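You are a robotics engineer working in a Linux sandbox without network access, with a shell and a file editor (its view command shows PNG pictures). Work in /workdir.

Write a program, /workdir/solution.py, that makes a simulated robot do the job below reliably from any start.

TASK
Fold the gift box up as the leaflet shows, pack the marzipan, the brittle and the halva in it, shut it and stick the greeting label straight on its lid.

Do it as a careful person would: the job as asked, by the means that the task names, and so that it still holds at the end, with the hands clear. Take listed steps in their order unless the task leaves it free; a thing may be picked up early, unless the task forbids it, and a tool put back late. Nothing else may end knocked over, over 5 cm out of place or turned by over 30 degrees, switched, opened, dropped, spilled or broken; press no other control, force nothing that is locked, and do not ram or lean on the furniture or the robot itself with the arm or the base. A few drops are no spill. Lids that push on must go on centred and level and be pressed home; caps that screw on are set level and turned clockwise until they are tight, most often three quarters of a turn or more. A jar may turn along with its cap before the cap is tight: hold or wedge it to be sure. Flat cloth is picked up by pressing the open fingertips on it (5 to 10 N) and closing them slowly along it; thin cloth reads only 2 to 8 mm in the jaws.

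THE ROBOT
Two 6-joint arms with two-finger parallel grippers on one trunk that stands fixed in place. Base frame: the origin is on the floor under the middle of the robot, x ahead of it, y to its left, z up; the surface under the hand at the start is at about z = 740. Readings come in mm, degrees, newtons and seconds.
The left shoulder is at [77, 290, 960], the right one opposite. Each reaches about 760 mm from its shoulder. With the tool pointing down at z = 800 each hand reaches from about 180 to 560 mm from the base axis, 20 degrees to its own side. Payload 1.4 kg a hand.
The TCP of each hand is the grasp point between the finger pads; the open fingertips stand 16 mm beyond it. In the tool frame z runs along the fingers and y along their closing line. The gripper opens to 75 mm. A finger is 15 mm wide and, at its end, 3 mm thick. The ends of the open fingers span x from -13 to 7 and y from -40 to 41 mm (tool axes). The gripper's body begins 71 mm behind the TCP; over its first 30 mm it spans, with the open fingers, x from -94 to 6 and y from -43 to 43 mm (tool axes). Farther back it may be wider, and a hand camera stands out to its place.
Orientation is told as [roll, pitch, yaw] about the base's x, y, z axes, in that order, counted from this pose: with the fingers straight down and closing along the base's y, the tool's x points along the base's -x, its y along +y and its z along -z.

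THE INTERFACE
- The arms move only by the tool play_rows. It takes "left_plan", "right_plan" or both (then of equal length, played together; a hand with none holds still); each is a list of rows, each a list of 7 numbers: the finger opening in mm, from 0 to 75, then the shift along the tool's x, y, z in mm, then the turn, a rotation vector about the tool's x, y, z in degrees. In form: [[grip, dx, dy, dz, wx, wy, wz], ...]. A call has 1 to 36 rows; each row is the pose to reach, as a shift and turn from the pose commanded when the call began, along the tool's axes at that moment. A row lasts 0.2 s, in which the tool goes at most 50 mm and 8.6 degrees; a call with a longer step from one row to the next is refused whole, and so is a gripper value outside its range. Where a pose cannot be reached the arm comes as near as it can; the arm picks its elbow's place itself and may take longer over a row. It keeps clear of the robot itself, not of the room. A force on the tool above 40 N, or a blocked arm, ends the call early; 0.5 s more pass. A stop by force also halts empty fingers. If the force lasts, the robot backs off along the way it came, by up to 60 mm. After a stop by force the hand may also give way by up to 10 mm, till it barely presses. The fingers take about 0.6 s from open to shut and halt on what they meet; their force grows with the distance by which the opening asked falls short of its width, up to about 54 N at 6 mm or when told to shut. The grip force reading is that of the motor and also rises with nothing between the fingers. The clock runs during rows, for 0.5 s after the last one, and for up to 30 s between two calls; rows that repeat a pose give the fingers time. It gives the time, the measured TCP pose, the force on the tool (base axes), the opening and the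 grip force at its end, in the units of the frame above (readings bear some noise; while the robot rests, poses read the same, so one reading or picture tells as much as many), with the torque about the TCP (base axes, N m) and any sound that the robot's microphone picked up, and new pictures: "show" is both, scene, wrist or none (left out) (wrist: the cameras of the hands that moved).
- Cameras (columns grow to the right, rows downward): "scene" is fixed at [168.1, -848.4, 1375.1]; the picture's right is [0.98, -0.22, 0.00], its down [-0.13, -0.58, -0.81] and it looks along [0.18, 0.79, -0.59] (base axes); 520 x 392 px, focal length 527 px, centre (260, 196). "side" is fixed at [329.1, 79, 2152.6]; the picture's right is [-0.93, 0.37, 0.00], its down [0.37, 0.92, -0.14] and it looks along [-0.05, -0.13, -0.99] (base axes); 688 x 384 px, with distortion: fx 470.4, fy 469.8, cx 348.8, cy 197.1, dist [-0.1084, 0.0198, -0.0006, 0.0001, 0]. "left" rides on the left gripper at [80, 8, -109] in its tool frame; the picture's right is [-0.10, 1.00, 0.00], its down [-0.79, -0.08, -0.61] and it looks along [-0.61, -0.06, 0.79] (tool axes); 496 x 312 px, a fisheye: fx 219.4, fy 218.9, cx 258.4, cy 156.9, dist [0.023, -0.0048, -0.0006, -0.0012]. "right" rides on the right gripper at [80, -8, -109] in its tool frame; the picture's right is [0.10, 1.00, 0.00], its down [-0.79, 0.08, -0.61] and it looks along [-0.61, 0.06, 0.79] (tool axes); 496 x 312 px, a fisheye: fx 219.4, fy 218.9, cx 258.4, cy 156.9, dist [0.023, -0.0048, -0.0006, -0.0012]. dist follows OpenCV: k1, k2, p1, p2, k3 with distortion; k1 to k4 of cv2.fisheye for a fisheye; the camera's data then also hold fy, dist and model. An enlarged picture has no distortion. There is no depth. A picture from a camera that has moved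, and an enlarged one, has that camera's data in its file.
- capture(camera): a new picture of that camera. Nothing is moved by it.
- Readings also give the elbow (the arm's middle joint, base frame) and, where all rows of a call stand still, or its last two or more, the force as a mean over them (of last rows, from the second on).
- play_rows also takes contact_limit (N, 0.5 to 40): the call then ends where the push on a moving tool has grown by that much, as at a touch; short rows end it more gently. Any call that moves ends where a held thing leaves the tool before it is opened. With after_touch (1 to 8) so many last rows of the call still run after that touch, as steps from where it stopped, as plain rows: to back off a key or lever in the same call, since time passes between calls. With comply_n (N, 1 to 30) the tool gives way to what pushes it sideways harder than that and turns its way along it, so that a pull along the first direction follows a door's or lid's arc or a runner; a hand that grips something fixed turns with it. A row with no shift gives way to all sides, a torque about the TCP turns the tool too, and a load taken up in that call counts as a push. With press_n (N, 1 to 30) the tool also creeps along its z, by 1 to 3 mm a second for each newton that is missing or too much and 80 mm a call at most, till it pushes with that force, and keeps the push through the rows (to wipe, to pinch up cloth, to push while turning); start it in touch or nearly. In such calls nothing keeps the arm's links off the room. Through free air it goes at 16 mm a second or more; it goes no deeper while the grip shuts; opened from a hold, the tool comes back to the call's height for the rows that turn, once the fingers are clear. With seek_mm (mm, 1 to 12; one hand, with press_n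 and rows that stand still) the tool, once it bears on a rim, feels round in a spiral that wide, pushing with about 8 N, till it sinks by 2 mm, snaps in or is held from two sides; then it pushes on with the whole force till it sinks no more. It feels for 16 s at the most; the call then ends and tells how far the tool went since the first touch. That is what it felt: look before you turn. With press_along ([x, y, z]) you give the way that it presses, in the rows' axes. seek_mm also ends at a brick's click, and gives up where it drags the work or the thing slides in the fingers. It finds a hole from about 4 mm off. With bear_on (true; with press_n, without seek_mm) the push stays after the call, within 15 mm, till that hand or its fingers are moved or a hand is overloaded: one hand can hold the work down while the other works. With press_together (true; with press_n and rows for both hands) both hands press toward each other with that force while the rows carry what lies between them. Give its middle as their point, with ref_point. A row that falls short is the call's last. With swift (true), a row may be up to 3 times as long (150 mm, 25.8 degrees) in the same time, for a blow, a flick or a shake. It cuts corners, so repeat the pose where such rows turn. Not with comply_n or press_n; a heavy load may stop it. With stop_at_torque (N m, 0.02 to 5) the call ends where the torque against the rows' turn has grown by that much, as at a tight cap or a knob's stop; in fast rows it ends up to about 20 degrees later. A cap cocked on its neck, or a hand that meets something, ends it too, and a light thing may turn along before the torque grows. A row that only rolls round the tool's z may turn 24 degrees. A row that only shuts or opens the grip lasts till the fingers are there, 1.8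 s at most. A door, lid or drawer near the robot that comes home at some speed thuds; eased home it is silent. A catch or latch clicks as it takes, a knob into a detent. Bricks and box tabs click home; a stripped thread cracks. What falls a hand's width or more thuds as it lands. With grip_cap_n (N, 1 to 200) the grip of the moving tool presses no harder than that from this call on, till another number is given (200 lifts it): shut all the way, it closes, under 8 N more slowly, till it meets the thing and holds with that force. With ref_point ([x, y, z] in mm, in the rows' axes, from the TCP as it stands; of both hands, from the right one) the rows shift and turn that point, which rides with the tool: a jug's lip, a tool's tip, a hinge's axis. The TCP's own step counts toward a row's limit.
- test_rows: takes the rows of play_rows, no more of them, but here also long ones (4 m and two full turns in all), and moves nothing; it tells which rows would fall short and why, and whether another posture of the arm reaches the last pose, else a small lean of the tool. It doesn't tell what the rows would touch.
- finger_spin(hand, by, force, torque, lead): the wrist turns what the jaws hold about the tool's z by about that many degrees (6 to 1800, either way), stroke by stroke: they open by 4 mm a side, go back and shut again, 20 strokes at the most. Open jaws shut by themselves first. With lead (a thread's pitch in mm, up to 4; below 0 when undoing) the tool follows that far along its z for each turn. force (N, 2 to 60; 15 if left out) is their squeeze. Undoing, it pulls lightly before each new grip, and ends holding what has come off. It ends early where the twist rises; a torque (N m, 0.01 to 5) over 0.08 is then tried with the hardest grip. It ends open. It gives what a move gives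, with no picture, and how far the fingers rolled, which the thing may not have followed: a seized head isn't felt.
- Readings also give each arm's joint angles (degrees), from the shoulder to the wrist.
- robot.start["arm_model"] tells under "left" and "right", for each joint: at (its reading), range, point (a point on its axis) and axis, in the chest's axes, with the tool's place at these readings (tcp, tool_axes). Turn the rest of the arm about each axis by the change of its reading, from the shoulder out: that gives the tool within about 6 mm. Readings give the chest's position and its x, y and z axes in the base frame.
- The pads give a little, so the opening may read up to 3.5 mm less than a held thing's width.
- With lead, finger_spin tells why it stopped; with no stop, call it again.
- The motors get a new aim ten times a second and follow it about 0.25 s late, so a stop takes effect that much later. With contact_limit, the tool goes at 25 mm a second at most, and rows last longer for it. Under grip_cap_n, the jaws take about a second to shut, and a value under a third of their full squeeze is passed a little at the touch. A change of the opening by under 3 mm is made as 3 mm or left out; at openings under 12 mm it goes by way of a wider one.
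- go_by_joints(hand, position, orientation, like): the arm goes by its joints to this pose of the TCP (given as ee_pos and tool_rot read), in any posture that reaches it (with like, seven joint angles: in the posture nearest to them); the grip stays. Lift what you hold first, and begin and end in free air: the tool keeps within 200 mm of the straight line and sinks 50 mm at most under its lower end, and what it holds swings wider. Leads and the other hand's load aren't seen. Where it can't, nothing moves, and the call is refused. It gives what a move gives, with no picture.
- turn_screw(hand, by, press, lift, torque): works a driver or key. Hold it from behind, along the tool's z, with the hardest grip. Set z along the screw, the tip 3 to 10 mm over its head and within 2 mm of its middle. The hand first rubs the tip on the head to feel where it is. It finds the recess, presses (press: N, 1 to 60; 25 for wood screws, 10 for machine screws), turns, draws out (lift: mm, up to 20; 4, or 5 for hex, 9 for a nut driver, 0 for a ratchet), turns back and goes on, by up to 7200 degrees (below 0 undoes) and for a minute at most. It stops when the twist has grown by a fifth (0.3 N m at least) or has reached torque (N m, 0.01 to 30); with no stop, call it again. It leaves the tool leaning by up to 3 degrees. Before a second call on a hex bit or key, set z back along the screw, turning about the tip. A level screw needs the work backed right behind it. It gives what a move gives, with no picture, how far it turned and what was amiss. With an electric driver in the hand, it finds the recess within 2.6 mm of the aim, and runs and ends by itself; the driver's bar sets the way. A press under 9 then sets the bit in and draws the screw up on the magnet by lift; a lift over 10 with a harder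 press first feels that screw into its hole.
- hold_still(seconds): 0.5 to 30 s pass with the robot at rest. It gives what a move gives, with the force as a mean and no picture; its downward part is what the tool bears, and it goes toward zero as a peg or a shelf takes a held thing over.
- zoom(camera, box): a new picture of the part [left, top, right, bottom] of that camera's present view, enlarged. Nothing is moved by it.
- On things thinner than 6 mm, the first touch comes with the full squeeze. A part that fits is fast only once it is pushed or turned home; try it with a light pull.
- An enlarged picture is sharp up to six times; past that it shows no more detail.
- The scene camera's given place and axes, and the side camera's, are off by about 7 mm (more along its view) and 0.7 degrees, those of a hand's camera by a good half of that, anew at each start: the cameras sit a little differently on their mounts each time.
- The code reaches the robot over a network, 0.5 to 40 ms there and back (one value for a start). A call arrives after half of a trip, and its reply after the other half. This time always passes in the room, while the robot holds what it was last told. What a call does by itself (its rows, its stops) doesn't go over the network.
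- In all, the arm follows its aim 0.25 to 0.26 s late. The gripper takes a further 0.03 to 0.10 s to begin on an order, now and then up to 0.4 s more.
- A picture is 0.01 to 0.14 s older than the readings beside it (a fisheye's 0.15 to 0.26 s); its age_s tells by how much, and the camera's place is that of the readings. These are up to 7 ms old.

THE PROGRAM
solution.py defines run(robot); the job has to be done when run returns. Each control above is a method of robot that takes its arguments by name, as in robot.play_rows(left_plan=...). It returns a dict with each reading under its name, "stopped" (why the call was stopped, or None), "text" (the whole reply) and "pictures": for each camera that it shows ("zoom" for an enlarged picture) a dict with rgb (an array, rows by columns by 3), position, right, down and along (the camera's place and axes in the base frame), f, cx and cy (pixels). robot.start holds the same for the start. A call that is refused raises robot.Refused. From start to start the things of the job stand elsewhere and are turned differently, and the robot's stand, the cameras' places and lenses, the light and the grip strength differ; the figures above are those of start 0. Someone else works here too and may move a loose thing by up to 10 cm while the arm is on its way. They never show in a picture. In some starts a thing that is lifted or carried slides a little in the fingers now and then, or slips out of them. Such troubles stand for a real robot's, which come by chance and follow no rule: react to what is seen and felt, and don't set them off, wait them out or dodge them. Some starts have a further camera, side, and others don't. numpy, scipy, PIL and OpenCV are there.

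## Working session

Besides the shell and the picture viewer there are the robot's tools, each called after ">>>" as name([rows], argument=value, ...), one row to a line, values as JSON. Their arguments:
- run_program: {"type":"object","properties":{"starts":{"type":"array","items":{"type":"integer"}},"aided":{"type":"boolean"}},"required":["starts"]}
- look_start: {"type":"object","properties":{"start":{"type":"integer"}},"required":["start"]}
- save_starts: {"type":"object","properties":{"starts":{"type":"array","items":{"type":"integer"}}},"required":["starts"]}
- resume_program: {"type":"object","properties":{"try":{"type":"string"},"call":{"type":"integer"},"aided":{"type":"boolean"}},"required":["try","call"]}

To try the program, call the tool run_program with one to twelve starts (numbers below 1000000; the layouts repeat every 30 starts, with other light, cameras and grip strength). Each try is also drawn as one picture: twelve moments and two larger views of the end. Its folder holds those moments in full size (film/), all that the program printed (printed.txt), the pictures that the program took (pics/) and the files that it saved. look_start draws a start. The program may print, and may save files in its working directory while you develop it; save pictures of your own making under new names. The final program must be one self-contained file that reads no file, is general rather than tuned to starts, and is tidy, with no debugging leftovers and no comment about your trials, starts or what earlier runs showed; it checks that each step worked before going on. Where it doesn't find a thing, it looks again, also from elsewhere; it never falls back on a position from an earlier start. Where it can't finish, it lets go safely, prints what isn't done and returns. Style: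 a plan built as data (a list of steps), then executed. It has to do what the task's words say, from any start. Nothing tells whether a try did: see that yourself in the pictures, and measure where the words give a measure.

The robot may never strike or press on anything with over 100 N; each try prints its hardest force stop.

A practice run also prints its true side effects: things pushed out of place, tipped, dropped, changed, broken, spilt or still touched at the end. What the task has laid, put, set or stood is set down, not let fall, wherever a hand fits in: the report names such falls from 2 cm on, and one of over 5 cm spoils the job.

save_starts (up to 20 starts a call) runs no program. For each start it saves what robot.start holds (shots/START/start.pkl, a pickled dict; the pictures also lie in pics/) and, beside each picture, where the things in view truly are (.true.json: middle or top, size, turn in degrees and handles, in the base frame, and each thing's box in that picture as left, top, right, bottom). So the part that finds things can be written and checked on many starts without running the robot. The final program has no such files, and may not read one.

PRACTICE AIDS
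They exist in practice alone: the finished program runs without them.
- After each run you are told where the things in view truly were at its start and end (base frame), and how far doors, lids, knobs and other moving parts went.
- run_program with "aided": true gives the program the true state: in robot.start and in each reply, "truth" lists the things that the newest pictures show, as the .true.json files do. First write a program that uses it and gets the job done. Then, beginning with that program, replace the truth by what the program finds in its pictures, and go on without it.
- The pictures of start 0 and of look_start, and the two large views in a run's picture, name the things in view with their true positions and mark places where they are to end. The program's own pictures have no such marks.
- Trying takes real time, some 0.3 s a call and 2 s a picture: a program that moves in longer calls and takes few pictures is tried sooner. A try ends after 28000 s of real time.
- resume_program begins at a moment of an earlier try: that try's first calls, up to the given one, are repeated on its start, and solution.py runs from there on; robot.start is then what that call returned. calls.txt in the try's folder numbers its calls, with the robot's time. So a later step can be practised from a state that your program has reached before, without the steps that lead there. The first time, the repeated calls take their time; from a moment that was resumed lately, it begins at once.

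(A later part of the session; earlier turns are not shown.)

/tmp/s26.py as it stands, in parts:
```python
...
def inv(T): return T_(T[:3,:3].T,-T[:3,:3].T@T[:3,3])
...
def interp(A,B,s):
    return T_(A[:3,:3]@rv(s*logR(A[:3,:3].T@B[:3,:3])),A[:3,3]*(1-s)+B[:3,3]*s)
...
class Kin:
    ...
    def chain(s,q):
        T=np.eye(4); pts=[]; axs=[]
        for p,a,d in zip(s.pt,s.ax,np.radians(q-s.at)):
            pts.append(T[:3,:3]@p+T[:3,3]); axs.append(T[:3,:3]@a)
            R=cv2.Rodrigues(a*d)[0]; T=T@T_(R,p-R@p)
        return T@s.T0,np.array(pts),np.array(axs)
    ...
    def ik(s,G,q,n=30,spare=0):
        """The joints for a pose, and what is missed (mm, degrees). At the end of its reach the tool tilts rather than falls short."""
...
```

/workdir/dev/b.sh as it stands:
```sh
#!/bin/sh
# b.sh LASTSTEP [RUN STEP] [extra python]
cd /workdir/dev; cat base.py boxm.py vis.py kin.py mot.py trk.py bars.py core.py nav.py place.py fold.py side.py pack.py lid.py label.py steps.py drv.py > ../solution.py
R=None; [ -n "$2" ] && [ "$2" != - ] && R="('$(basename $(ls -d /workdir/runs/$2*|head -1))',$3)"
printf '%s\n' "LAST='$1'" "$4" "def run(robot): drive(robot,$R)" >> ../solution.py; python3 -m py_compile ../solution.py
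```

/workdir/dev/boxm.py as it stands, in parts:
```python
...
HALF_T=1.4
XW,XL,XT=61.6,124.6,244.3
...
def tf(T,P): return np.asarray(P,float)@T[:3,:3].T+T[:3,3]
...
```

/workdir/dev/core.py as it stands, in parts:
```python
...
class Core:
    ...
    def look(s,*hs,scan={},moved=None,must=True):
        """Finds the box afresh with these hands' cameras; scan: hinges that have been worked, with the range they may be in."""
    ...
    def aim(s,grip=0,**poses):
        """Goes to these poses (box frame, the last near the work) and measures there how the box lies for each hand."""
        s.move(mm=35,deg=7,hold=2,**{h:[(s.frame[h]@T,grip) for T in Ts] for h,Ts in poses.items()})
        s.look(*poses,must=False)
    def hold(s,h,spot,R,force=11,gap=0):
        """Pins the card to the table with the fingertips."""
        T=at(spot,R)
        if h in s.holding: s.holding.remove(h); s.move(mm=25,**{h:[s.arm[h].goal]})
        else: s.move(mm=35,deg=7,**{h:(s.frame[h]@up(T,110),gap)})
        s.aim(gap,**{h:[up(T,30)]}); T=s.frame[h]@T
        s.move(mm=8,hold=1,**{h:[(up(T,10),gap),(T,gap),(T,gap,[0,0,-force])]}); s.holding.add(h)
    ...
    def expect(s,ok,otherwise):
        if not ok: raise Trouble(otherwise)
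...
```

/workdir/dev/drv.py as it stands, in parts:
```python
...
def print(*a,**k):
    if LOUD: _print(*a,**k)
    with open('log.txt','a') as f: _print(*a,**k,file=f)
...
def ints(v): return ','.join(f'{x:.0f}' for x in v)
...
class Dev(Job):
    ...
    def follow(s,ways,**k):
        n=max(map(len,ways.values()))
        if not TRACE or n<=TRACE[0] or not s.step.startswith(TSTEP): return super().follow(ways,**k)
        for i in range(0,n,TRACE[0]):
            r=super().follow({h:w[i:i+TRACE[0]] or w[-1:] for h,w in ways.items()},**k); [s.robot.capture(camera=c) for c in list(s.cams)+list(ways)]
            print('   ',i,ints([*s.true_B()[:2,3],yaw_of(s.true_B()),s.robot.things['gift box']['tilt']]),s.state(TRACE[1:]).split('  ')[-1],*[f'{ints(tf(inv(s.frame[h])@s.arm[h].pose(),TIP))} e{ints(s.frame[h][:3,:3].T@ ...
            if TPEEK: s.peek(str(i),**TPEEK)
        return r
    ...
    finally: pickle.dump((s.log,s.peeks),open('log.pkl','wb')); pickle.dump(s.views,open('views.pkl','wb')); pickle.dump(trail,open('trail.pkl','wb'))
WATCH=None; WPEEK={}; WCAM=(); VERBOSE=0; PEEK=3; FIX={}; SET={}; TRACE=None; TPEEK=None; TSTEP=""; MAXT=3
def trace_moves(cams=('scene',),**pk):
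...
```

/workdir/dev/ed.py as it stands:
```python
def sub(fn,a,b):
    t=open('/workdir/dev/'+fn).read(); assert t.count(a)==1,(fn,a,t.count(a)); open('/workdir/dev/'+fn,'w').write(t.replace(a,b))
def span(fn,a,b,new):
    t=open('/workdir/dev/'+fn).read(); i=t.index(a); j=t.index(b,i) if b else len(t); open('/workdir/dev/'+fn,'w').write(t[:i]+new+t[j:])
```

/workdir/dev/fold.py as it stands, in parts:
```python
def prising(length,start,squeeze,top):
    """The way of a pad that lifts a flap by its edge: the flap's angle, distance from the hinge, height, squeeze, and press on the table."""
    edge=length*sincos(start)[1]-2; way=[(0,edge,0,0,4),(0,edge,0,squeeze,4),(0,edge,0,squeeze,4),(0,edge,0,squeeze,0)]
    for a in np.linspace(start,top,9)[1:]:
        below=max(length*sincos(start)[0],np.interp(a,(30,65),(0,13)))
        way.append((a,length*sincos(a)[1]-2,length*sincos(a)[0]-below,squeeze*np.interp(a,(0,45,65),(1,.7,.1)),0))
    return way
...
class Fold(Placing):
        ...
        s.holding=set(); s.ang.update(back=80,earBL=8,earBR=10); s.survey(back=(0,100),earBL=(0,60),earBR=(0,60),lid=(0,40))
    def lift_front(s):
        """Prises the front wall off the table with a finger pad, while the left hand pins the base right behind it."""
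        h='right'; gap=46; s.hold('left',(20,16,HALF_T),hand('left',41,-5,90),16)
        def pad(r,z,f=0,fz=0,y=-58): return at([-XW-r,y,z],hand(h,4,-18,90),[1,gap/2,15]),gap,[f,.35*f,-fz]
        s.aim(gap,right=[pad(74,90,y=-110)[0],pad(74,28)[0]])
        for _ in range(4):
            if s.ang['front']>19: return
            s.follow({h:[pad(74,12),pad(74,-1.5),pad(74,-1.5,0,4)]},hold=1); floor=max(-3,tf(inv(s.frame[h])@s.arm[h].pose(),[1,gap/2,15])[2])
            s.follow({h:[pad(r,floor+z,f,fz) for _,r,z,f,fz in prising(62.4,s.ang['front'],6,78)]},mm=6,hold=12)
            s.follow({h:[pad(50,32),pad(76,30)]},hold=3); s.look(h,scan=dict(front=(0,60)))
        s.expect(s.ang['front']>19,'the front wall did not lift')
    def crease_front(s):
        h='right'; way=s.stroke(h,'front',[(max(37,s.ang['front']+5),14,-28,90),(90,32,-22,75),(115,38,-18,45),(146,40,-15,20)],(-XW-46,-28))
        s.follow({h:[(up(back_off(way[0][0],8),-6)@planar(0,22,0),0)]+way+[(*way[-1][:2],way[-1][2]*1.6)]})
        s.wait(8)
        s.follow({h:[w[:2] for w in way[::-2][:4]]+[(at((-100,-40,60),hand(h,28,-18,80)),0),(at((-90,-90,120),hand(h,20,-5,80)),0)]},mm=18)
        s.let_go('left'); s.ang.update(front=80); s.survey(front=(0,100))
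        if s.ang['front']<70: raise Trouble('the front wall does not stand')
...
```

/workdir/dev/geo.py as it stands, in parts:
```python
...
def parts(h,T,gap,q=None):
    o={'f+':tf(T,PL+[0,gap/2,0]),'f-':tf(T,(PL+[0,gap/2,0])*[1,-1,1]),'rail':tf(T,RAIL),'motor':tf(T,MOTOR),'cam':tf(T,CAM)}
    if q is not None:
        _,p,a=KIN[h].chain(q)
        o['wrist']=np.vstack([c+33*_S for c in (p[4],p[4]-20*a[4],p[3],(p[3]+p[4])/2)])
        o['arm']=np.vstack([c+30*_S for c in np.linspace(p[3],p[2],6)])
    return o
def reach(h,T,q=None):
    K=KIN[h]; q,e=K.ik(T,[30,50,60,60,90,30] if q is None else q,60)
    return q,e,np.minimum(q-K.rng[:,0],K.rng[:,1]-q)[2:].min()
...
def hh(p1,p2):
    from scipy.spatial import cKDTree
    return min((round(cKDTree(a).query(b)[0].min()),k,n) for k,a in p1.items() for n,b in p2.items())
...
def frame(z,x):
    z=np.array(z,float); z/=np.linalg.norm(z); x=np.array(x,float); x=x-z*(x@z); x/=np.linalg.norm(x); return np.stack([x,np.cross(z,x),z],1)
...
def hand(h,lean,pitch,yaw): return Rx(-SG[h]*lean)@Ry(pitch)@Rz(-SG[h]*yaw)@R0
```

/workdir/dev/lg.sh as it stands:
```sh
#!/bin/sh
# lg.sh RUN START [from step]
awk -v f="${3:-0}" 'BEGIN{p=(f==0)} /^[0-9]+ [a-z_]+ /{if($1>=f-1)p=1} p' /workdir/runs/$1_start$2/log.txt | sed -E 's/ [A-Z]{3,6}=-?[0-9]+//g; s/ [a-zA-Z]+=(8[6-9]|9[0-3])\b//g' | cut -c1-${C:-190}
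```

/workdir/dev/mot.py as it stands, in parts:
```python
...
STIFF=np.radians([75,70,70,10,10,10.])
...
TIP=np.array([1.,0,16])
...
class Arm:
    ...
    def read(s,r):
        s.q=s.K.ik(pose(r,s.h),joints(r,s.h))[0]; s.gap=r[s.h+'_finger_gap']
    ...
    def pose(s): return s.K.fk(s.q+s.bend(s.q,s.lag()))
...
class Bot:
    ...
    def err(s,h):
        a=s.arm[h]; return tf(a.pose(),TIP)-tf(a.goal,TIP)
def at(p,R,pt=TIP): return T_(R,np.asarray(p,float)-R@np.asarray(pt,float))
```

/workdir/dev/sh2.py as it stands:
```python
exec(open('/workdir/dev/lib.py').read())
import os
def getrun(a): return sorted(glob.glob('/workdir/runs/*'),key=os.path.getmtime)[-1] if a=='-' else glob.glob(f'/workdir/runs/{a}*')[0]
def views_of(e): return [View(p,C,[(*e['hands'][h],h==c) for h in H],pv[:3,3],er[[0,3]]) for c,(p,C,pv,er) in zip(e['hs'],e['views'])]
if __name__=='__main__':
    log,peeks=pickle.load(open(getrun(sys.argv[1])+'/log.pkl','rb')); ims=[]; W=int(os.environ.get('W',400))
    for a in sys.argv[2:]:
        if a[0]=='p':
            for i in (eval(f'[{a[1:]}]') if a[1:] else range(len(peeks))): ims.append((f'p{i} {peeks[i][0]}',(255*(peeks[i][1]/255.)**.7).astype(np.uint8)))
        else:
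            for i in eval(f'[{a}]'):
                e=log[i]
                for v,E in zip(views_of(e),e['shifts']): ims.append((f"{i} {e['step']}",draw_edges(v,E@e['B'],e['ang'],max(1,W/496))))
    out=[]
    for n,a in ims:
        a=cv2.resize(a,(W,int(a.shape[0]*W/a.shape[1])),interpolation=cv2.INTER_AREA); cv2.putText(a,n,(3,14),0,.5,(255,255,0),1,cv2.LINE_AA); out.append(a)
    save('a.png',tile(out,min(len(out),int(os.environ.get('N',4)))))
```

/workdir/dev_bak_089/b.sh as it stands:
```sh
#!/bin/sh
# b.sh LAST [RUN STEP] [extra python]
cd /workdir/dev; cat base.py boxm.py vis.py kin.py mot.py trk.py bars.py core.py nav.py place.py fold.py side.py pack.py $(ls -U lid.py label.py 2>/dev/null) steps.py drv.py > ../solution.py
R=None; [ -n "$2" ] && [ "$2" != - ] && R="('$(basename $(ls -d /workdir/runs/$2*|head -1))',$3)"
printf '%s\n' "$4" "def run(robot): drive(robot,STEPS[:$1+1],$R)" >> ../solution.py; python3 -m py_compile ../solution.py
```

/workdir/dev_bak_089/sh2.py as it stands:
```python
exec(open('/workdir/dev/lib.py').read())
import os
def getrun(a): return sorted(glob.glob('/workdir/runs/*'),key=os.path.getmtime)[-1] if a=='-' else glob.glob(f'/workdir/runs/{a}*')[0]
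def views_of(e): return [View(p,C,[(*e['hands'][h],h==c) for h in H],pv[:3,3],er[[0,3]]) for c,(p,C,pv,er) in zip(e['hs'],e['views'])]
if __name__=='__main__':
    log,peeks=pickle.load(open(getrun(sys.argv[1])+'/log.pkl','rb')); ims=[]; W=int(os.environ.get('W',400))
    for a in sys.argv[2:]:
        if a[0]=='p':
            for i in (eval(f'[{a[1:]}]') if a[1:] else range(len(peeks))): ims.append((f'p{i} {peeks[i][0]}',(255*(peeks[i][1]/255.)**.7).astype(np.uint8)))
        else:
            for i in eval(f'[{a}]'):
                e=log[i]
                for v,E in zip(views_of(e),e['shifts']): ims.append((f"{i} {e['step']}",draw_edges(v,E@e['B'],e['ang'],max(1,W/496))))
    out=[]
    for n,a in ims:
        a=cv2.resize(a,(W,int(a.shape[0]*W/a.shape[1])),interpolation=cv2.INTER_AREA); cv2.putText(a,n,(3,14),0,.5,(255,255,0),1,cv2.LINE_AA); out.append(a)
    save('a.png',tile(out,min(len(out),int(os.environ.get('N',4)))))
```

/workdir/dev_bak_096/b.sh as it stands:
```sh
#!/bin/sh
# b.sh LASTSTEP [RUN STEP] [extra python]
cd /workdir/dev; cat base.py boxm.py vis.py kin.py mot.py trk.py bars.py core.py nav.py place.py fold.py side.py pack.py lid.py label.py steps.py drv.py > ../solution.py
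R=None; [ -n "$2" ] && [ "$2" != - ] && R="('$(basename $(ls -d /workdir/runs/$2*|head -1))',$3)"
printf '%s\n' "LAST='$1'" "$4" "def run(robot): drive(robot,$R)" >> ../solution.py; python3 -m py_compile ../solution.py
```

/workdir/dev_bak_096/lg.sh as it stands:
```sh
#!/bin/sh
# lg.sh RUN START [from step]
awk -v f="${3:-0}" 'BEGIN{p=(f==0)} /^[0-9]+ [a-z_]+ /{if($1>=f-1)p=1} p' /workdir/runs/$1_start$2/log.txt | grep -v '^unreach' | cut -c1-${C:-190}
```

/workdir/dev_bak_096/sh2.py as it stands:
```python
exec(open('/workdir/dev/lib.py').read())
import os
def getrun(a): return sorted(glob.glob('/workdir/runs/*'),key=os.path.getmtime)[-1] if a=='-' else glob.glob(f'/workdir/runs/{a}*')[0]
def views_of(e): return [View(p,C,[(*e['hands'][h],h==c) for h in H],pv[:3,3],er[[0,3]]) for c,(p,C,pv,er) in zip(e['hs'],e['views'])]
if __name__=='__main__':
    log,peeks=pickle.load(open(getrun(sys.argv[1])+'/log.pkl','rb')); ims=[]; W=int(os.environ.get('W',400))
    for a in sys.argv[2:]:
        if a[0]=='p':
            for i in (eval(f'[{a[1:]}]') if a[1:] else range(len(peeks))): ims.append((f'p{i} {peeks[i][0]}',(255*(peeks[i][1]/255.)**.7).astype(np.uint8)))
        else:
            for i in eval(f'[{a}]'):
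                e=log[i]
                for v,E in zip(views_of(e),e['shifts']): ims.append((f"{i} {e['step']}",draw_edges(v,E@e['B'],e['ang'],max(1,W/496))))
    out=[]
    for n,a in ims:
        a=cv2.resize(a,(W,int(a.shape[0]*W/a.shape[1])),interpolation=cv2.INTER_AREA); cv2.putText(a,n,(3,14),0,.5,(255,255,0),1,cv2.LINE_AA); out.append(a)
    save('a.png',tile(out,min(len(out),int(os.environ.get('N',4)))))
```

View /workdir/v/a.png

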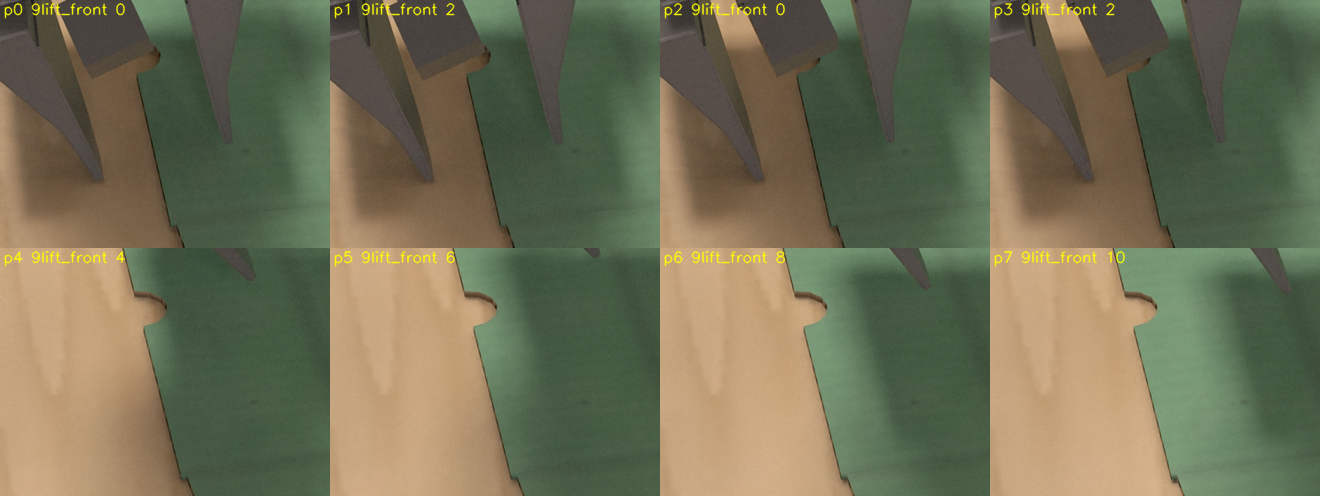

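```bash
cd /workdir; cat dev/geo.py dev/lib.py | head -90; cat > /tmp/k.py <<'E'
exec(open('/workdir/dev/geo.py').read())
d=pickle.load(open('/workdir/runs/102_start3/state8.pkl','rb'))
K=Kin.__new__(Kin); K.__dict__.update(d['arm']['right']['K'])
def comp(T,pt):
    q=K.ik(T,[15,45,75,50,90,-50],60)[0]; _,p,a=K.chain(q); J=np.cross(a,(tf(T,pt)-p)/1000).T
    C=J@np.diag(1/np.degrees(STIFF))@J.T*1000
    return q,np.linalg.inv(C),J
np.set_printoptions(precision=2)
for pitch in (-30,-18,-10,0):
    T=at([250,-130,740],hand('right',4,pitch,90),[1,23,15]); q,S_,J=comp(T,[1,23,15]); print(pitch,q,'\n',S_, '\n',J.round(2))
T=at([380,-300,740],hand('right',14,0,0),[1,-20,15]); q,S_,J=comp(T,[1,-20,15]); print(q,'\n',S_)
E
python3 /tmp/k.py
```

```text
exec(open('/workdir/dev/lib.py').read())
_d,_=shot(7); KIN={h:Kin(_d['arm_model'][h]) for h in H}; SG=dict(left=1,right=-1)
def _plate():
    zs=np.array([15,11,6,0,-7,-15,-22,-30,-40,-50,-60]); xe=np.interp(-zs,[-15,-6,15,30,40,43,60],[-4,-14,-35,-55,-75,-94,-94]); th=np.interp(-zs,[-15,0,12,30,50,60],[3,5.3,7.6,15,24,24]); o=[]
    for z,x0,t in zip(zs,xe,th):
        for x in np.linspace(x0,6,max(2,int((6-x0)/9)+1)):
            o+=[(x,0,z),(x,max(3,t*np.interp(x,[x0,6],[.25,1])),z)]
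    return np.array(o)
PL=_plate()
def _box(a,b,s=12):
    g=np.meshgrid(*[np.linspace(p,q,max(2,int((q-p)/s)+1)) for p,q in zip(a,b)],indexing='ij'); P=np.stack(g,-1).reshape(-1,3)
    return P[((P==a)|(P==b)).any(1)]
RAIL=_box([-94,-43,-90],[6,43,-66]); MOTOR=np.array([(-44.5+29*np.cos(a),29*np.sin(a),z) for a in np.arange(0,6.2,.5) for z in np.arange(-195,-89,15)])
CAM=np.vstack([_box([76,-20,-135],[104,20,-107]),np.linspace([-15,0,-130],[80,0,-122],9)])
_S=np.random.RandomState(0).randn(40,3); _S/=np.linalg.norm(_S,axis=1)[:,None]
def parts(h,T,gap,q=None):
    o={'f+':tf(T,PL+[0,gap/2,0]),'f-':tf(T,(PL+[0,gap/2,0])*[1,-1,1]),'rail':tf(T,RAIL),'motor':tf(T,MOTOR),'cam':tf(T,CAM)}
    if q is not None:
        _,p,a=KIN[h].chain(q)
        o['wrist']=np.vstack([c+33*_S for c in (p[4],p[4]-20*a[4],p[3],(p[3]+p[4])/2)])
        o['arm']=np.vstack([c+30*_S for c in np.linspace(p[3],p[2],6)])
    return o
def reach(h,T,q=None):
    K=KIN[h]; q,e=K.ik(T,[30,50,60,60,90,30] if q is None else q,60)
    return q,e,np.minimum(q-K.rng[:,0],K.rng[:,1]-q)[2:].min()
def pdist(P,poly):
    a=poly; d=np.roll(poly,-1,0)-a; r=P[:,None,:2]-a
    t=np.clip((r*d).sum(2)/(d*d).sum(1),0,1); e=np.linalg.norm(r-t[...,None]*d,axis=2).min(1)
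    ins=((d[:,0]*r[...,1]-d[:,1]*r[...,0])>=-1e-6).all(1)
    return np.hypot(np.where(ins,0,e),P[:,2])-1.5
def clear(pp,B,ang,skip=(),lim=12):
    F=frames(ang); o={}
    for k,P in pp.items():
        o[k,'table']=P[:,2].min()-740
        for n in PANELS:
            o[k,n]=pdist(tf(inv(B@F[n]),P),HULL[n]).min()
    return {f'{k}/{n}':round(v) for (k,n),v in o.items() if v<lim and not any(n.startswith(s) and k[0]=='f' for s in skip)}
def hh(p1,p2):
    from scipy.spatial import cKDTree
    return min((round(cKDTree(a).query(b)[0].min()),k,n) for k,a in p1.items() for n,b in p2.items())
def BX(x,y=0,yaw=0): return T_(Rz(yaw),[x,y,741.5])
def frame(z,x):
    z=np.array(z,float); z/=np.linalg.norm(z); x=np.array(x,float); x=x-z*(x@z); x/=np.linalg.norm(x); return np.stack([x,np.cross(z,x),z],1)
def fingers(gap): return np.vstack([PL+[0,gap/2,0],(PL+[0,gap/2,0])*[1,-1,1]])
def dense(gap):
    zs=np.linspace(15,-50,27); xe=np.interp(-zs,[-15,-6,15,30,40,43,60],[-4,-14,-35,-55,-75,-94,-94]); th=np.interp(-zs,[-15,0,12,30,50,60],[3,5.3,7.6,15,24,24])
    P=np.vstack([np.c_[xe,0*zs+3,zs],np.c_[0*zs+6,th,zs],np.c_[xe,0*zs,zs],np.c_[0*zs+6,0*zs,zs]])+[0,gap/2,0]
    return np.vstack([P,P*[1,-1,1]])
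def touch(F,poly,R,spot,gap=0,side=-1):
    """tool pose with the tip over `spot` of the panel and the fingers just touching its face"""
    T=at([*spot,0],F[:3,:3].T@R); P=tf(T,dense(gap)); ins=pdist(P*[1,1,0],poly)<-1
    T[2,3]+=side*(1.5-(P[ins,2]*side).min()); return F@T
def hand(h,lean,pitch,yaw): return Rx(-SG[h]*lean)@Ry(pitch)@Rz(-SG[h]*yaw)@R0
import sys,glob
for f in ('base','boxm','vis','kin','mot','trk','bars'): exec(open(f'/workdir/dev/{f}.py').read())
exec(open('/workdir/dev/ortho.py').read().split('from base import *')[1])
def shot(i):
    d=pickle.load(open(f'/workdir/shots/{i}/start.pkl','rb')); T={}
    for f in glob.glob(f'/workdir/shots/{i}/pics/*.true.json'):
        for t in json.load(open(f))['things']: T[t['name']]=t
    return d,T
def boxT(T):
    b=T['gift box']; return T_(Rz(b['yaw']+90),np.array(b['centre'])+[0,0,.4])
def save(fn,a): cv2.imwrite('/workdir/v/'+fn,np.ascontiguousarray(a[:,:,::-1]))
def tile(ims,n):
    h=max(i.shape[0] for i in ims); w=max(i.shape[1] for i in ims)
    ims=[np.pad(i,((0,h-i.shape[0]),(0,w-i.shape[1]),(0,0))) for i in ims]
    while len(ims)%n: ims.append(0*ims[0])
    return np.vstack([np.hstack(ims[k:k+n]) for k in range(0,len(ims),n)])
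def lastrun():
    import os
    return sorted(glob.glob('/workdir/runs/*'))[-1]
def loadrec(run):
    f=open((glob.glob(f'/workdir/runs/{run}*')[0] if run!='-' else lastrun())+'/rec.pkl','rb'); o=[]
    while True:
        try: o.append(pickle.load(f))
        except EOFError: return o
class Replay:
    class Refused(Exception): pass
    def __init__(s,run): s.rec=loadrec(run); s.start=s.rec[0][2]; s.i=0
    def __getattr__(s,n):
        def f(**k):
            s.i+=1; assert s.rec[s.i][0]==n,(s.i,n,s.rec[s.i][0]); return s.rec[s.i][2]
        return f

def draw_edges(v,B,ang,z=1.):
    img=cv2.resize((255*(v.p['rgb']/255.)**.7).astype(np.uint8),None,fx=z,fy=z); L,k,u,n,card=v.edges(stack(B,ang),ang)
    for q,c in zip(u*z-.5,card): cv2.circle(img,(int(q[0]*4),int(q[1]*4)),2,(255,255,0) if c else (255,0,255),-1,cv2.LINE_AA,2)
    return img
-30 [ 59.58  18.81 150.15  -8.42 113.62 -33.45] 
 [[ 0.63 -0.05 -0.8 ]
 [-0.05  0.13 -0.03]
 [-0.8  -0.03  1.7 ]] 
 [[-0.17 -0.11 -0.24 -0.12  0.13 -0.04]
 [ 0.19 -0.19 -0.41 -0.21 -0.11  0.02]
 [ 0.   -0.22 -0.14 -0.03  0.07 -0.02]]
-18 [ 52.39  19.08 143.41   3.25 101.79 -38.45] 
 [[ 0.32 -0.06 -0.42]
 [-0.06  0.14 -0.03]
 [-0.42 -0.03  1.41]] 
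 [[-0.17 -0.13 -0.29 -0.15  0.13 -0.04]
 [ 0.19 -0.17 -0.37 -0.2  -0.12  0.02]
 [ 0.   -0.23 -0.14 -0.01  0.05 -0.01]]
-10 [ 48.13  21.34 137.88  11.13  94.79 -41.93] 
 [[ 0.22 -0.06 -0.22]
 [-0.06  0.15 -0.03]
 [-0.22 -0.03  1.18]] 
 [[-0.17 -0.15 -0.31 -0.17  0.13 -0.04]
 [ 0.19 -0.16 -0.35 -0.19 -0.12  0.02]
 [ 0.   -0.23 -0.14  0.01  0.03 -0.01]]
0 [ 43.51  26.   130.    21.24  87.1  -46.42] 
 [[ 0.16 -0.06 -0.06]
 [-0.06  0.17 -0.02]
 [-0.06 -0.02  0.92]] 
 [[-0.17 -0.16 -0.33 -0.19  0.13 -0.04]
 [ 0.19 -0.15 -0.31 -0.18 -0.13  0.02]
 [ 0.   -0.23 -0.12  0.04  0.01  0.  ]]
[ -3.84  38.2  108.79  33.96  76.04  -3.95] 
 [[ 0.1   0.01 -0.04]
 [ 0.01  0.21 -0.05]
 [-0.04 -0.05  0.57]]
```

```bash
cd /workdir; sed -n '76,86p' runs/102_start3/calls.txt | cut -c1-260; python3 - <<'E'
exec(open('/workdir/dev/geo.py').read())
d=pickle.load(open('/workdir/runs/102_start3/state8.pkl','rb'))
def comp(h,T,pt):
    K=Kin.__new__(Kin); K.__dict__.update(d['arm'][h]['K'])
    q=K.ik(T,[15,45,75,50,90,-50],60)[0]; _,p,a=K.chain(q); J=np.cross(a,(tf(T,pt)-p)/1000).T
    C=J@np.diag(1/np.degrees(STIFF))@J.T*1000
    return q,np.linalg.inv(C),J
np.set_printoptions(precision=2)
q,S_,J=comp('left',at([402,-52,742],hand('left',41,-5,90)),TIP); print(q,'\n',S_)
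for x,y in ((250,-130),(290,-60),(290,20),(260,-190)):
  for pitch in (-5,0,5):
    q,S_,J=comp('right',at([x,y,740],hand('right',4,pitch,90)),TIP); print(x,y,pitch,q.round(),S_[0])
E
```

```text
76 141.1 s play_rows
77 142.6 s play_rows
78 142.6 s capture
79 145.6 s play_rows
80 148.0 s play_rows
81 148.0 s capture
82 150.0 s play_rows
83 152.9 s play_rows
84 152.9 s zoom
85 152.9 s capture
86 152.9 s capture
[ 39.3   44.04 104.87  -1.52  63.22 -40.85] 
 [[ 0.19 -0.1  -0.2 ]
 [-0.1   0.35  0.32]
 [-0.2   0.32  0.54]]
250 -130 -5 [ 49.  21. 138.  14.  91. -41.] [ 0.22 -0.07 -0.24]
250 -130 0 [ 47.  23. 134.  20.  87. -43.] [ 0.19 -0.07 -0.14]
250 -130 5 [ 44.  26. 130.  25.  84. -46.] [ 0.16 -0.07 -0.07]
290 -60 -5 [ 52.  33. 117.  23.  91. -38.] [ 0.2  -0.04 -0.14]
290 -60 0 [ 50.  35. 113.  29.  87. -40.] [ 0.17 -0.05 -0.09]
290 -60 5 [ 48.  38. 109.  34.  84. -42.] [ 0.16 -0.05 -0.05]
290 20 -5 [ 59.  44.  97.  33.  92. -31.] [ 0.18 -0.02 -0.09]
290 20 0 [ 57.  46.  93.  38.  88. -33.] [ 0.17 -0.03 -0.06]
290 20 5 [ 55.  48.  88.  43.  84. -35.] [ 0.16 -0.03 -0.04]
260 -190 -5 [ 38.  16. 146.  11.  90. -52.] [ 0.23 -0.09 -0.34]
260 -190 0 [ 35.  19. 142.  17.  87. -55.] [ 0.17 -0.08 -0.2 ]
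260 -190 5 [ 33.  22. 137.  23.  84. -57.] [ 0.14 -0.07 -0.09]
```

```bash
cd /workdir; python3 - <<'E'
exec(open('/workdir/dev/ed.py').read())
span('fold.py','    def lift_front(s):','    def crease_front(s):','''    def lift_front(s):
        """Prises the front wall off the table by its edge, while the left hand pins the base right behind it."""
        h='right'; back=[1,-3.3,15]; s.hold('left',(20,16,HALF_T),hand('left',41,-5,90),16)
        def pad(r,z,f=0,fz=0,pitch=6,y=-52): return at([-XW-r,y,z],hand(h,4,pitch,90),back),0,[f,.2*f,-fz]
        s.aim(right=[pad(72,90,y=-110)[0],pad(72,28)[0]])
        for _ in range(4):
            if s.ang['front']>19: return
            s.follow({h:[pad(72,12),pad(72,-1.5),pad(72,-1.5,0,3)]},hold=1); floor=tf(inv(s.frame[h])@s.arm[h].pose(),back)[2]; print('   floor',round(floor,1))
            s.follow({h:[pad(r,max(floor,-3)+z,f,fz,np.interp(a,(-1,0,30),(6,-10,-18))) for a,r,z,f,fz in prising(62.4,s.ang['front'],7,78)]},mm=6,hold=12)
            s.follow({h:[pad(50,32,pitch=-10),pad(76,30)]},hold=3); s.look(h,scan=dict(front=(0,60)))
        s.expect(s.ang['front']>19,'the front wall did not lift')
''')
sub('fold.py',"way=[(0,edge,0,0,4),(0,edge,0,squeeze,4),(0,edge,0,squeeze,4),(0,edge,0,squeeze,0)]","way=[(-1,edge+8,0,3,3),(-1,edge,0,4,3),(-1,edge,0,squeeze+2,3),(0,edge,0,squeeze+1,3),(0,edge,0,squeeze,0)]")
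E
cat dev/ed.py; dev/b.sh crease_front 102_start3 6 "MAXT=0; TSTEP='7'; TRACE=(2,'front'); TPEEK=dict(size=60,at=(-115,-58,15))"
```

```text
def sub(fn,a,b):
    t=open('/workdir/dev/'+fn).read(); assert t.count(a)==1,(fn,a,t.count(a)); open('/workdir/dev/'+fn,'w').write(t.replace(a,b))
def span(fn,a,b,new):
    t=open('/workdir/dev/'+fn).read(); i=t.index(a); j=t.index(b,i) if b else len(t); open('/workdir/dev/'+fn,'w').write(t[:i]+new+t[j:])
```

>>> resume_program(try="102_start3", call=75, aided=true)

```text
start 3: the program ran to its end; ended at 174 s after 50 calls; force stops 1, the hardest at 40 N; side effects: eid box is still touched; picture: runs/107_start3/film.png
truly, at the start (base frame, mm): gift box middle [235.0, -115.0, 741.0], turned -93.0 degrees; marzipan middle [410.0, 258.0, 757.0], turned 89.0 degrees; gift box inside top [239.0, -115.0, 743.0], turned -93.0 degrees; brittle middle [328.0, 255.0, 756.0], turned 93.0 degrees; halva middle [246.0, 251.0, 757.0], turned 97.0 degrees; greeting label middle [377.0, -392.0, 815.0], turned -105.0 degrees; gift box back wall middle [328.0, -120.0, 741.0], turned to -0.0 degrees (shut 90.0, open 0.0); gift box left inner wall middle [246.0, 84.0, 741.0], turned to 0.0 degrees (shut 90.0, open 0.0); gift box left wall top middle [244.0, 50.0, 741.0], turned to 0.0 degrees (shut 90.0, open 0.0); gift box right back ear middle [320.0, -242.0, 741.0], turned to 0.0 degrees (shut 90.0, open 0.0); gift box left back ear middle [333.0, 2.0, 741.0], turned to 0.0 degrees (shut 90.0, open 0.0); gift box lid middle [419.0, -125.0, 741.0], turned to -0.0 degrees (shut 90.0, open 0.0); gift box left outer wall middle [242.0, 15.0, 741.0], turned to 0.0 degrees (shut 90.0, open 0.0); gift box right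 outer wall middle [228.0, -245.0, 741.0], turned to 0.0 degrees (shut 90.0, open 0.0); gift box right lid wing middle [414.0, -235.0, 741.0], turned to 0.0 degrees (shut 90.0, open 0.0); sweets board middle [328.0, 255.0, 744.0], turned 93.0 degrees
truly, at the end (base frame, mm): gift box middle [388.0, -71.0, 741.0], turned -86.0 degrees; marzipan middle [410.0, 258.0, 757.0], turned 89.0 degrees; gift box inside top [392.0, -70.0, 743.0], turned -86.0 degrees; brittle middle [328.0, 255.0, 756.0], turned 93.0 degrees; halva middle [246.0, 251.0, 757.0], turned 97.0 degrees; greeting label middle [377.0, -392.0, 815.0], turned -105.0 degrees; gift box back wall middle [457.0, -65.0, 772.0], turned to 75.7 degrees (shut 90.0, open 0.0); gift box front wall middle [297.0, -78.0, 749.0], turned to 14.1 degrees (shut 90.0, open 0.0); gift box right front ear middle [307.0, -200.0, 749.0], turned to 0.9 degrees (shut 90.0, open 0.0); gift box left outer wall middle [378.0, 59.0, 742.0], turned to 0.1 degrees (shut 90.0, open 0.0); gift box left back ear middle [442.0, 56.0, 772.0], turned to 11.9 degrees (shut 90.0, open 0.0); gift box lid middle [480.0, -64.0, 861.0], turned to -0.2 degrees (shut 90.0, open 0.0); gift box left wall top middle [375.0, 94.0, 742.0], turned to 0.9 degrees (shut 90.0, open 0.0); gift box left front ear middle [288.0, 44.0, 749.0], turned to 1.1 degrees (shut 90.0, open 0.0); gift box right outer wall middle [398.0, -200.0, 742.0], turned to 0.1 degrees (shut 90.0, open 0.0); gift box left lid wing middle [472.0, 47.0, 861.0], turned to -0.7 degrees (shut 90.0, open 0.0)
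truly, parts that move: gift box back wall turns from 90 (shut) to 0 (open) degrees: -0 at the start, -0.1 to 138.3 on the way, 75.7 at the end; gift box left inner wall turns from 90 (shut) to 0 (open) degrees: 0 at the start, 0 to 0.5 on the way, 0.5 at the end; gift box left wall top turns from 90 (shut) to 0 (open) degrees: 0 at the start, 0 to 1.3 on the way, 0.9 at the end; gift box right back ear turns from 90 (shut) to 0 (open) degrees: 0 at the start, 0 to 60.8 on the way, 5 at the end; gift box left back ear turns from 90 (shut) to 0 (open) degrees: 0 at the start, -5.9 to 60.9 on the way, 11.9 at the end; gift box lid turns from 90 (shut) to 0 (open) degrees: -0 at the start, -0.2 to -0 on the way, -0.2 at the end; gift box left outer wall turns from 90 (shut) to 0 (open) degrees: 0 at the start, -0.3 to 4.4 on the way, 0.1 at the end; gift box right outer wall turns from 90 (shut) to 0 (open) degrees: 0 at the start, 0 to 1.9 on the way, 0.1 at the end
END 8recover 125 ['7lift_front@122']
```

```bash
cd /workdir; C=170 dev/lg.sh 107 3 | head -34
```

```text
    0 381,-68,2,0  front=1 -141,-56,-1 e-4,-4,2
    2 381,-68,2,0  front=1 -142,-57,-1 e-5,-5,1
   floor -0.2
    0 381,-68,2,0  front=1 -132,-57,-0 e-7,-5,0
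    2 382,-68,2,0  front=2 -119,-55,1 e6,-4,3
    4 383,-68,2,0  front=9 -119,-55,9 e5,-3,-0
    6 383,-69,2,0  front=26 -115,-54,27 e2,-2,-1
    8 383,-69,3,0  front=33 -110,-55,34 e-7,-4,-4
    10 385,-70,3,0  front=32 -109,-58,33 e-24,-6,-10
   HITCH stopped in row 3 (left hand): the force on the tool passed its limit at 40 N (the readings are from after the  297,-128,804
fold the front wall up: stopped in row 3 (left hand): the force on the tool passed its limit at 40 N (the readings are from after the stop); the commanded pose is now the
```

```bash
cd /workdir; python3 - <<'E'
exec(open('/workdir/dev/geo.py').read())
trail=pickle.load(open('runs/107_start3/trail.pkl','rb'))
for step,h,B,T,g,ang,E,n,(To,go) in trail[::3]:
    if h=='right' and step.startswith('7'):
        q=reach('right',T)[0]; qo=reach('left',To)[0]
        print(n,tf(inv(E)@T,TIP).round(),hh(parts('right',T,g,q),parts('left',To,go,qo)),q.round(),qo.round())
E
W=330 N=4 python3 dev/sh2.py 107 p4,5,6,7,8
```

```text
79 [ -95. -130.  127.] (91, 'f-', 'rail') [ 24.   3. 122.  55.  80. -60.] [ 40.  44. 103.  -0.  63. -40.]
79 [-137.  -91.   69.] (56, 'rail', 'rail') [ 39.   9. 131.  42.  83. -51.] [ 40.  44. 103.  -0.  63. -40.]
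79 [-137.  -52.   27.] (51, 'rail', 'rail') [ 45.  20. 128.  33.  83. -45.] [ 40.  44. 103.  -0.  63. -40.]
81 [-137.  -52.   11.] (44, 'wrist', 'rail') [ 45.  22. 131.  28.  82. -45.] [ 40.  44. 103.  -0.  63. -40.]
81 [-137.  -52.   -2.] (34, 'wrist', 'rail') [ 45.  25. 131.  25.  82. -45.] [ 40.  44. 103.  -0.  63. -40.]
91 [-135.  -52.   -2.] (33, 'wrist', 'rail') [ 45.  25. 131.  25.  82. -45.] [ 40.  44. 103.  -0.  63. -40.]
91 [-125.  -52.   -1.] (28, 'wrist', 'rail') [ 44.  26. 129.  26.  82. -46.] [ 40.  44. 103.  -0.  63. -40.]
91 [-125.  -52.   -1.] (28, 'wrist', 'rail') [ 44.  26. 129.  26.  82. -46.] [ 40.  44. 103.  -0.  63. -40.]
91 [-125.  -52.   -1.] (28, 'wrist', 'rail') [ 44.  26. 129.  26.  82. -46.] [ 40.  44. 103.  -0.  63. -40.]
91 [-125.  -52.   -1.] (28, 'wrist', 'rail') [ 44.  26. 129.  26.  82. -46.] [ 40.  44. 103.  -0.  63. -40.]
91 [-125.  -52.   -1.] (28, 'wrist', 'rail') [ 44.  26. 129.  26.  82. -46.] [ 40.  44. 103.  -0.  63. -40.]
96 [-125.  -52.   -1.] (38, 'wrist', 'rail') [ 45.  24. 132.  22.  84. -44.] [ 40.  44. 103.  -0.  63. -40.]
96 [-125.  -52.   -2.] (70, 'rail', 'rail') [ 51.  19. 141.   9.  94. -38.] [ 40.  44. 103.  -0.  63. -40.]
96 [-125.  -52.   -2.] (70, 'rail', 'rail') [ 51.  19. 141.   9.  94. -38.] [ 40.  44. 103.  -0.  63. -40.]
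96 [-125.  -52.   -2.] (70, 'rail', 'rail') [ 51.  19. 141.   9.  94. -38.] [ 40.  44. 103.  -0.  63. -40.]
96 [-125.  -52.   -2.] (70, 'rail', 'rail') [ 51.  19. 141.   9.  94. -38.] [ 40.  44. 103.  -0.  63. -40.]
96 [-125.  -52.   -2.] (70, 'rail', 'rail') [ 51.  19. 141.   9.  94. -38.] [ 40.  44. 103.  -0.  63. -40.]
101 [-125.  -52.    3.] (71, 'rail', 'rail') [ 52.  18. 142.   9.  95. -37.] [ 40.  44. 103.  -0.  63. -40.]
101 [-124.  -52.    9.] (72, 'rail', 'rail') [ 53.  17. 142.   9.  97. -37.] [ 40.  44. 103.  -0.  63. -40.]
101 [-124.  -52.    9.] (72, 'rail', 'rail') [ 53.  17. 142.   9.  97. -37.] [ 40.  44. 103.  -0.  63. -40.]
101 [-124.  -52.    9.] (72, 'rail', 'rail') [ 53.  17. 142.   9.  97. -37.] [ 40.  44. 103.  -0.  63. -40.]
101 [-124.  -52.    9.] (72, 'rail', 'rail') [ 53.  17. 142.   9.  97. -37.] [ 40.  44. 103.  -0.  63. -40.]
106 [-121.  -52.   19.] (73, 'rail', 'rail') [ 54.  14. 143.  10.  99. -36.] [ 40.  44. 103.  -0.  63. -40.]
106 [-117.  -52.   28.] (73, 'rail', 'rail') [ 54.  12. 144.  10. 101. -36.] [ 40.  44. 103.  -0.  63. -40.]
106 [-117.  -52.   28.] (73, 'rail', 'rail') [ 54.  12. 144.  10. 101. -36.] [ 40.  44. 103.  -0.  63. -40.]
106 [-117.  -52.   28.] (73, 'rail', 'rail') [ 54.  12. 144.  10. 101. -36.] [ 40.  44. 103.  -0.  63. -40.]
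106 [-117.  -52.   28.] (73, 'rail', 'rail') [ 54.  12. 144.  10. 101. -36.] [ 40.  44. 103.  -0.  63. -40.]
111 [-114.  -52.   31.] (70, 'rail', 'rail') [ 54.  11. 143.  11. 101. -36.] [ 40.  44. 103.  -0.  63. -40.]
111 [-104.  -52.   38.] (59, 'rail', 'rail') [ 52.  11. 141.  12. 101. -38.] [ 40.  44. 103.  -0.  63. -40.]
111 [-104.  -52.   38.] (59, 'rail', 'rail') [ 52.  11. 141.  12. 101. -38.] [ 40.  44. 103.  -0.  63. -40.]
111 [-104.  -52.   38.] (59, 'rail', 'rail') [ 52.  11. 141.  12. 101. -38.] [ 40.  44. 103.  -0.  63. -40.]
111 [-104.  -52.   38.] (59, 'rail', 'rail') [ 52.  11. 141.  12. 101. -38.] [ 40.  44. 103.  -0.  63. -40.]
111 [-104.  -52.   38.] (59, 'rail', 'rail') [ 52.  11. 141.  12. 101. -38.] [ 40.  44. 103.  -0.  63. -40.]
116 [-90. -52.  42.] (46, 'rail', 'rail') [ 50.  12. 139.  14. 100. -40.] [ 40.  44. 103.  -0.  63. -40.]
116 [-86. -52.  43.] (41, 'rail', 'rail') [ 49.  12. 138.  14. 100. -41.] [ 40.  44. 103.  -0.  63. -40.]
116 [-86. -52.  43.] (41, 'rail', 'rail') [ 49.  12. 138.  14. 100. -41.] [ 40.  44. 103.  -0.  63. -40.]
116 [-86. -52.  43.] (41, 'rail', 'rail') [ 49.  12. 138.  14. 100. -41.] [ 40.  44. 103.  -0.  63. -40.]
116 [-86. -52.  43.] (41, 'rail', 'rail') [ 49.  12. 138.  14. 100. -41.] [ 40.  44. 103.  -0.  63. -40.]
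121 [-75. -52.  46.] (31, 'rail', 'rail') [ 47.  13. 137.  15.  99. -43.] [ 40.  44. 103.  -0.  63. -40.]
121 [-75. -52.  46.] (31, 'rail', 'rail') [ 47.  13. 137.  15.  99. -43.] [ 40.  44. 103.  -0.  63. -40.]
121 [-75. -52.  46.] (31, 'rail', 'rail') [ 47.  13. 137.  15.  99. -43.] [ 40.  44. 103.  -0.  63. -40.]
121 [-75. -52.  46.] (31, 'rail', 'rail') [ 47.  13. 137.  15.  99. -43.] [ 40.  44. 103.  -0.  63. -40.]
121 [-75. -52.  46.] (31, 'rail', 'rail') [ 47.  13. 137.  15.  99. -43.] [ 40.  44. 103.  -0.  63. -40.]
```

View /workdir/v/a.png

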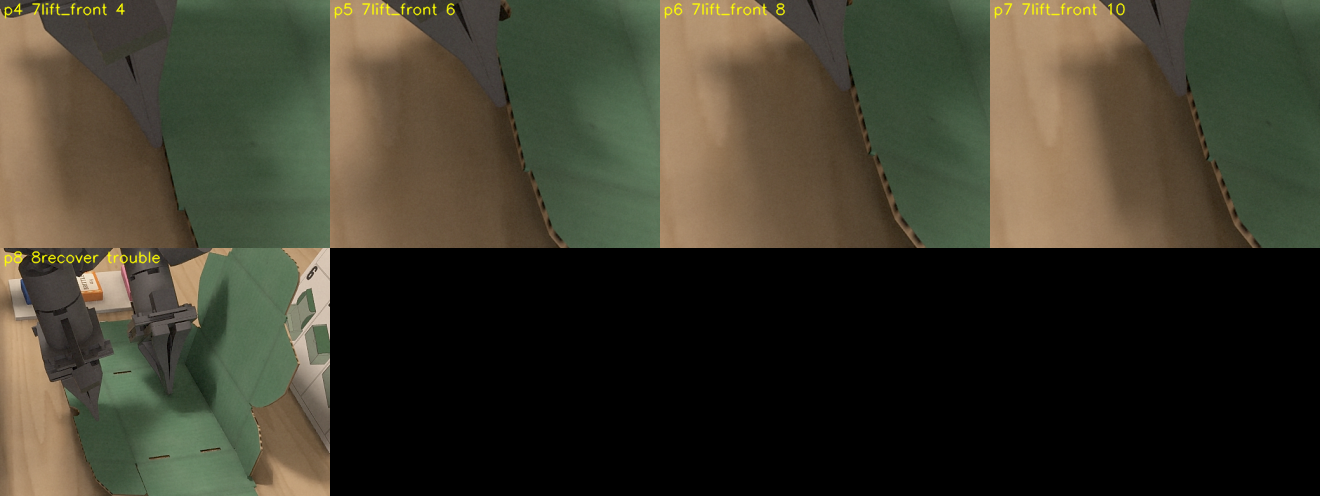

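```bash
cd /workdir; python3 - <<'E'
exec(open('/workdir/dev/ed.py').read())
sub('drv.py',"""e{ints(s.frame[h][:3,:3].T@s.bot.err(h))}' for h in ways])""","""e{ints(s.frame[h][:3,:3].T@s.bot.err(h))}' for h in ways],*[f'F{ints(s.bot.r[h+"_wrist_force"])}' for h in H],*[f'dq{(s.arm[h].qc-s.arm[h].q).round(1)}' for h in ways if DQ])""")
sub('drv.py',"WATCH=None;","DQ=0; WATCH=None;")
E
dev/b.sh crease_front 102_start3 6 "MAXT=0; TSTEP='7'; TRACE=(1,'front'); DQ=1"
```

```text
(no output)
```

>>> resume_program(try="102_start3", call=75, aided=true)

```text
start 3: the program ran to its end; ended at 161 s after 30 calls; force stops 0; side effects: eid box is still touched; picture: runs/108_start3/film.png
truly, at the start (base frame, mm): gift box middle [235.0, -115.0, 741.0], turned -93.0 degrees; marzipan middle [410.0, 258.0, 757.0], turned 89.0 degrees; gift box inside top [239.0, -115.0, 743.0], turned -93.0 degrees; brittle middle [328.0, 255.0, 756.0], turned 93.0 degrees; halva middle [246.0, 251.0, 757.0], turned 97.0 degrees; greeting label middle [377.0, -392.0, 815.0], turned -105.0 degrees; gift box back wall middle [328.0, -120.0, 741.0], turned to -0.0 degrees (shut 90.0, open 0.0); gift box left inner wall middle [246.0, 84.0, 741.0], turned to 0.0 degrees (shut 90.0, open 0.0); gift box left wall top middle [244.0, 50.0, 741.0], turned to 0.0 degrees (shut 90.0, open 0.0); gift box right back ear middle [320.0, -242.0, 741.0], turned to 0.0 degrees (shut 90.0, open 0.0); gift box left back ear middle [333.0, 2.0, 741.0], turned to 0.0 degrees (shut 90.0, open 0.0); gift box lid middle [419.0, -125.0, 741.0], turned to -0.0 degrees (shut 90.0, open 0.0); gift box left outer wall middle [242.0, 15.0, 741.0], turned to 0.0 degrees (shut 90.0, open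 0.0); gift box right outer wall middle [228.0, -245.0, 741.0], turned to 0.0 degrees (shut 90.0, open 0.0); gift box right lid wing middle [414.0, -235.0, 741.0], turned to 0.0 degrees (shut 90.0, open 0.0); sweets board middle [328.0, 255.0, 744.0], turned 93.0 degrees
truly, at the end (base frame, mm): gift box middle [381.0, -68.0, 741.0], turned -88.0 degrees; marzipan middle [410.0, 258.0, 757.0], turned 89.0 degrees; gift box inside top [385.0, -68.0, 743.0], turned -88.0 degrees; brittle middle [328.0, 255.0, 756.0], turned 93.0 degrees; halva middle [246.0, 251.0, 757.0], turned 97.0 degrees; greeting label middle [377.0, -392.0, 815.0], turned -105.0 degrees; gift box back wall middle [449.0, -66.0, 773.0], turned to 78.3 degrees (shut 90.0, open 0.0); gift box front wall middle [288.0, -71.0, 742.0], turned to 1.1 degrees (shut 90.0, open 0.0); gift box right front ear middle [293.0, -194.0, 743.0], turned to 0.9 degrees (shut 90.0, open 0.0); gift box left outer wall middle [377.0, 62.0, 742.0], turned to 0.1 degrees (shut 90.0, open 0.0); gift box left back ear middle [439.0, 55.0, 772.0], turned to 11.9 degrees (shut 90.0, open 0.0); gift box lid middle [468.0, -66.0, 862.0], turned to -0.2 degrees (shut 90.0, open 0.0); gift box left wall top middle [376.0, 96.0, 742.0], turned to 1.0 degrees (shut 90.0, open 0.0); gift box left front ear middle [285.0, 51.0, 743.0], turned to 1.1 degrees (shut 90.0, open 0.0); gift box right outer wall middle [385.0, -198.0, 742.0], turned to 0.1 degrees (shut 90.0, open 0.0); gift box left lid wing middle [465.0, 45.0, 863.0], turned to -0.7 degrees (shut 90.0, open 0.0)
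truly, parts that move: gift box back wall turns from 90 (shut) to 0 (open) degrees: -0 at the start, -0 to 78.4 on the way, 78.3 at the end; gift box left inner wall turns from 90 (shut) to 0 (open) degrees: 0 at the start, 0 to 0.5 on the way, 0.5 at the end; gift box left wall top turns from 90 (shut) to 0 (open) degrees: 0 at the start, 0 to 1.1 on the way, 1 at the end; gift box right back ear turns from 90 (shut) to 0 (open) degrees: 0 at the start, 0 to 5 on the way, 5 at the end; gift box left back ear turns from 90 (shut) to 0 (open) degrees: 0 at the start, 0 to 11.9 on the way, 11.9 at the end; gift box lid turns from 90 (shut) to 0 (open) degrees: -0 at the start, -0.2 to -0 on the way, -0.2 at the end; gift box left outer wall turns from 90 (shut) to 0 (open) degrees: 0 at the start, 0 to 0.1 on the way, 0.1 at the end; gift box right outer wall turns from 90 (shut) to 0 (open) degrees: 0 at the start, 0 to 0.1 on the way, 0.1 at the end
END 8recover 105 ['7lift_front@102']
```

```bash
cd /workdir; C=170 dev/lg.sh 108 3 | head -24
```

```text
    0 381,-68,2,0  front=1 -141,-56,9 e-4,-4,-2 F-3,4,24 F1,-1,3 dq[ 0.4  0.9  0.3 -0.6 -0.5  0.6]
    1 381,-68,2,0  front=1 -141,-56,-1 e-4,-4,1 F-1,4,24 F1,-1,8 dq[ 0.3  1.3  0.5 -1.8  0.2  0.6]
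    2 381,-68,2,0  front=1 -142,-56,-1 e-5,-4,1 F-2,4,24 F-2,-3,7 dq[ 0.1  1.9 -0.4 -2.4  0.2  0.3]
   floor -0.4
    0 381,-68,2,0  front=1 -140,-57,-1 e-6,-5,0 F-2,4,25 F-8,-4,6 dq[-0.7  0.9 -1.4 -5.2  1.7 -1.9]
    1 381,-68,2,0  front=1 -125,-56,-1 e1,-4,0 F-2,4,24 F-8,-3,5 dq[-0.5  0.8 -1.6 -5.7  2.3 -1.3]
   HITCH stopped in row 14 (right hand): the arm was blocked (hand on something outside); the commanded pose is now the 253,-125,759
fold the front wall up: stopped in row 14 (right hand): the arm was blocked (hand on something outside); the commanded pose is now the measured one
```

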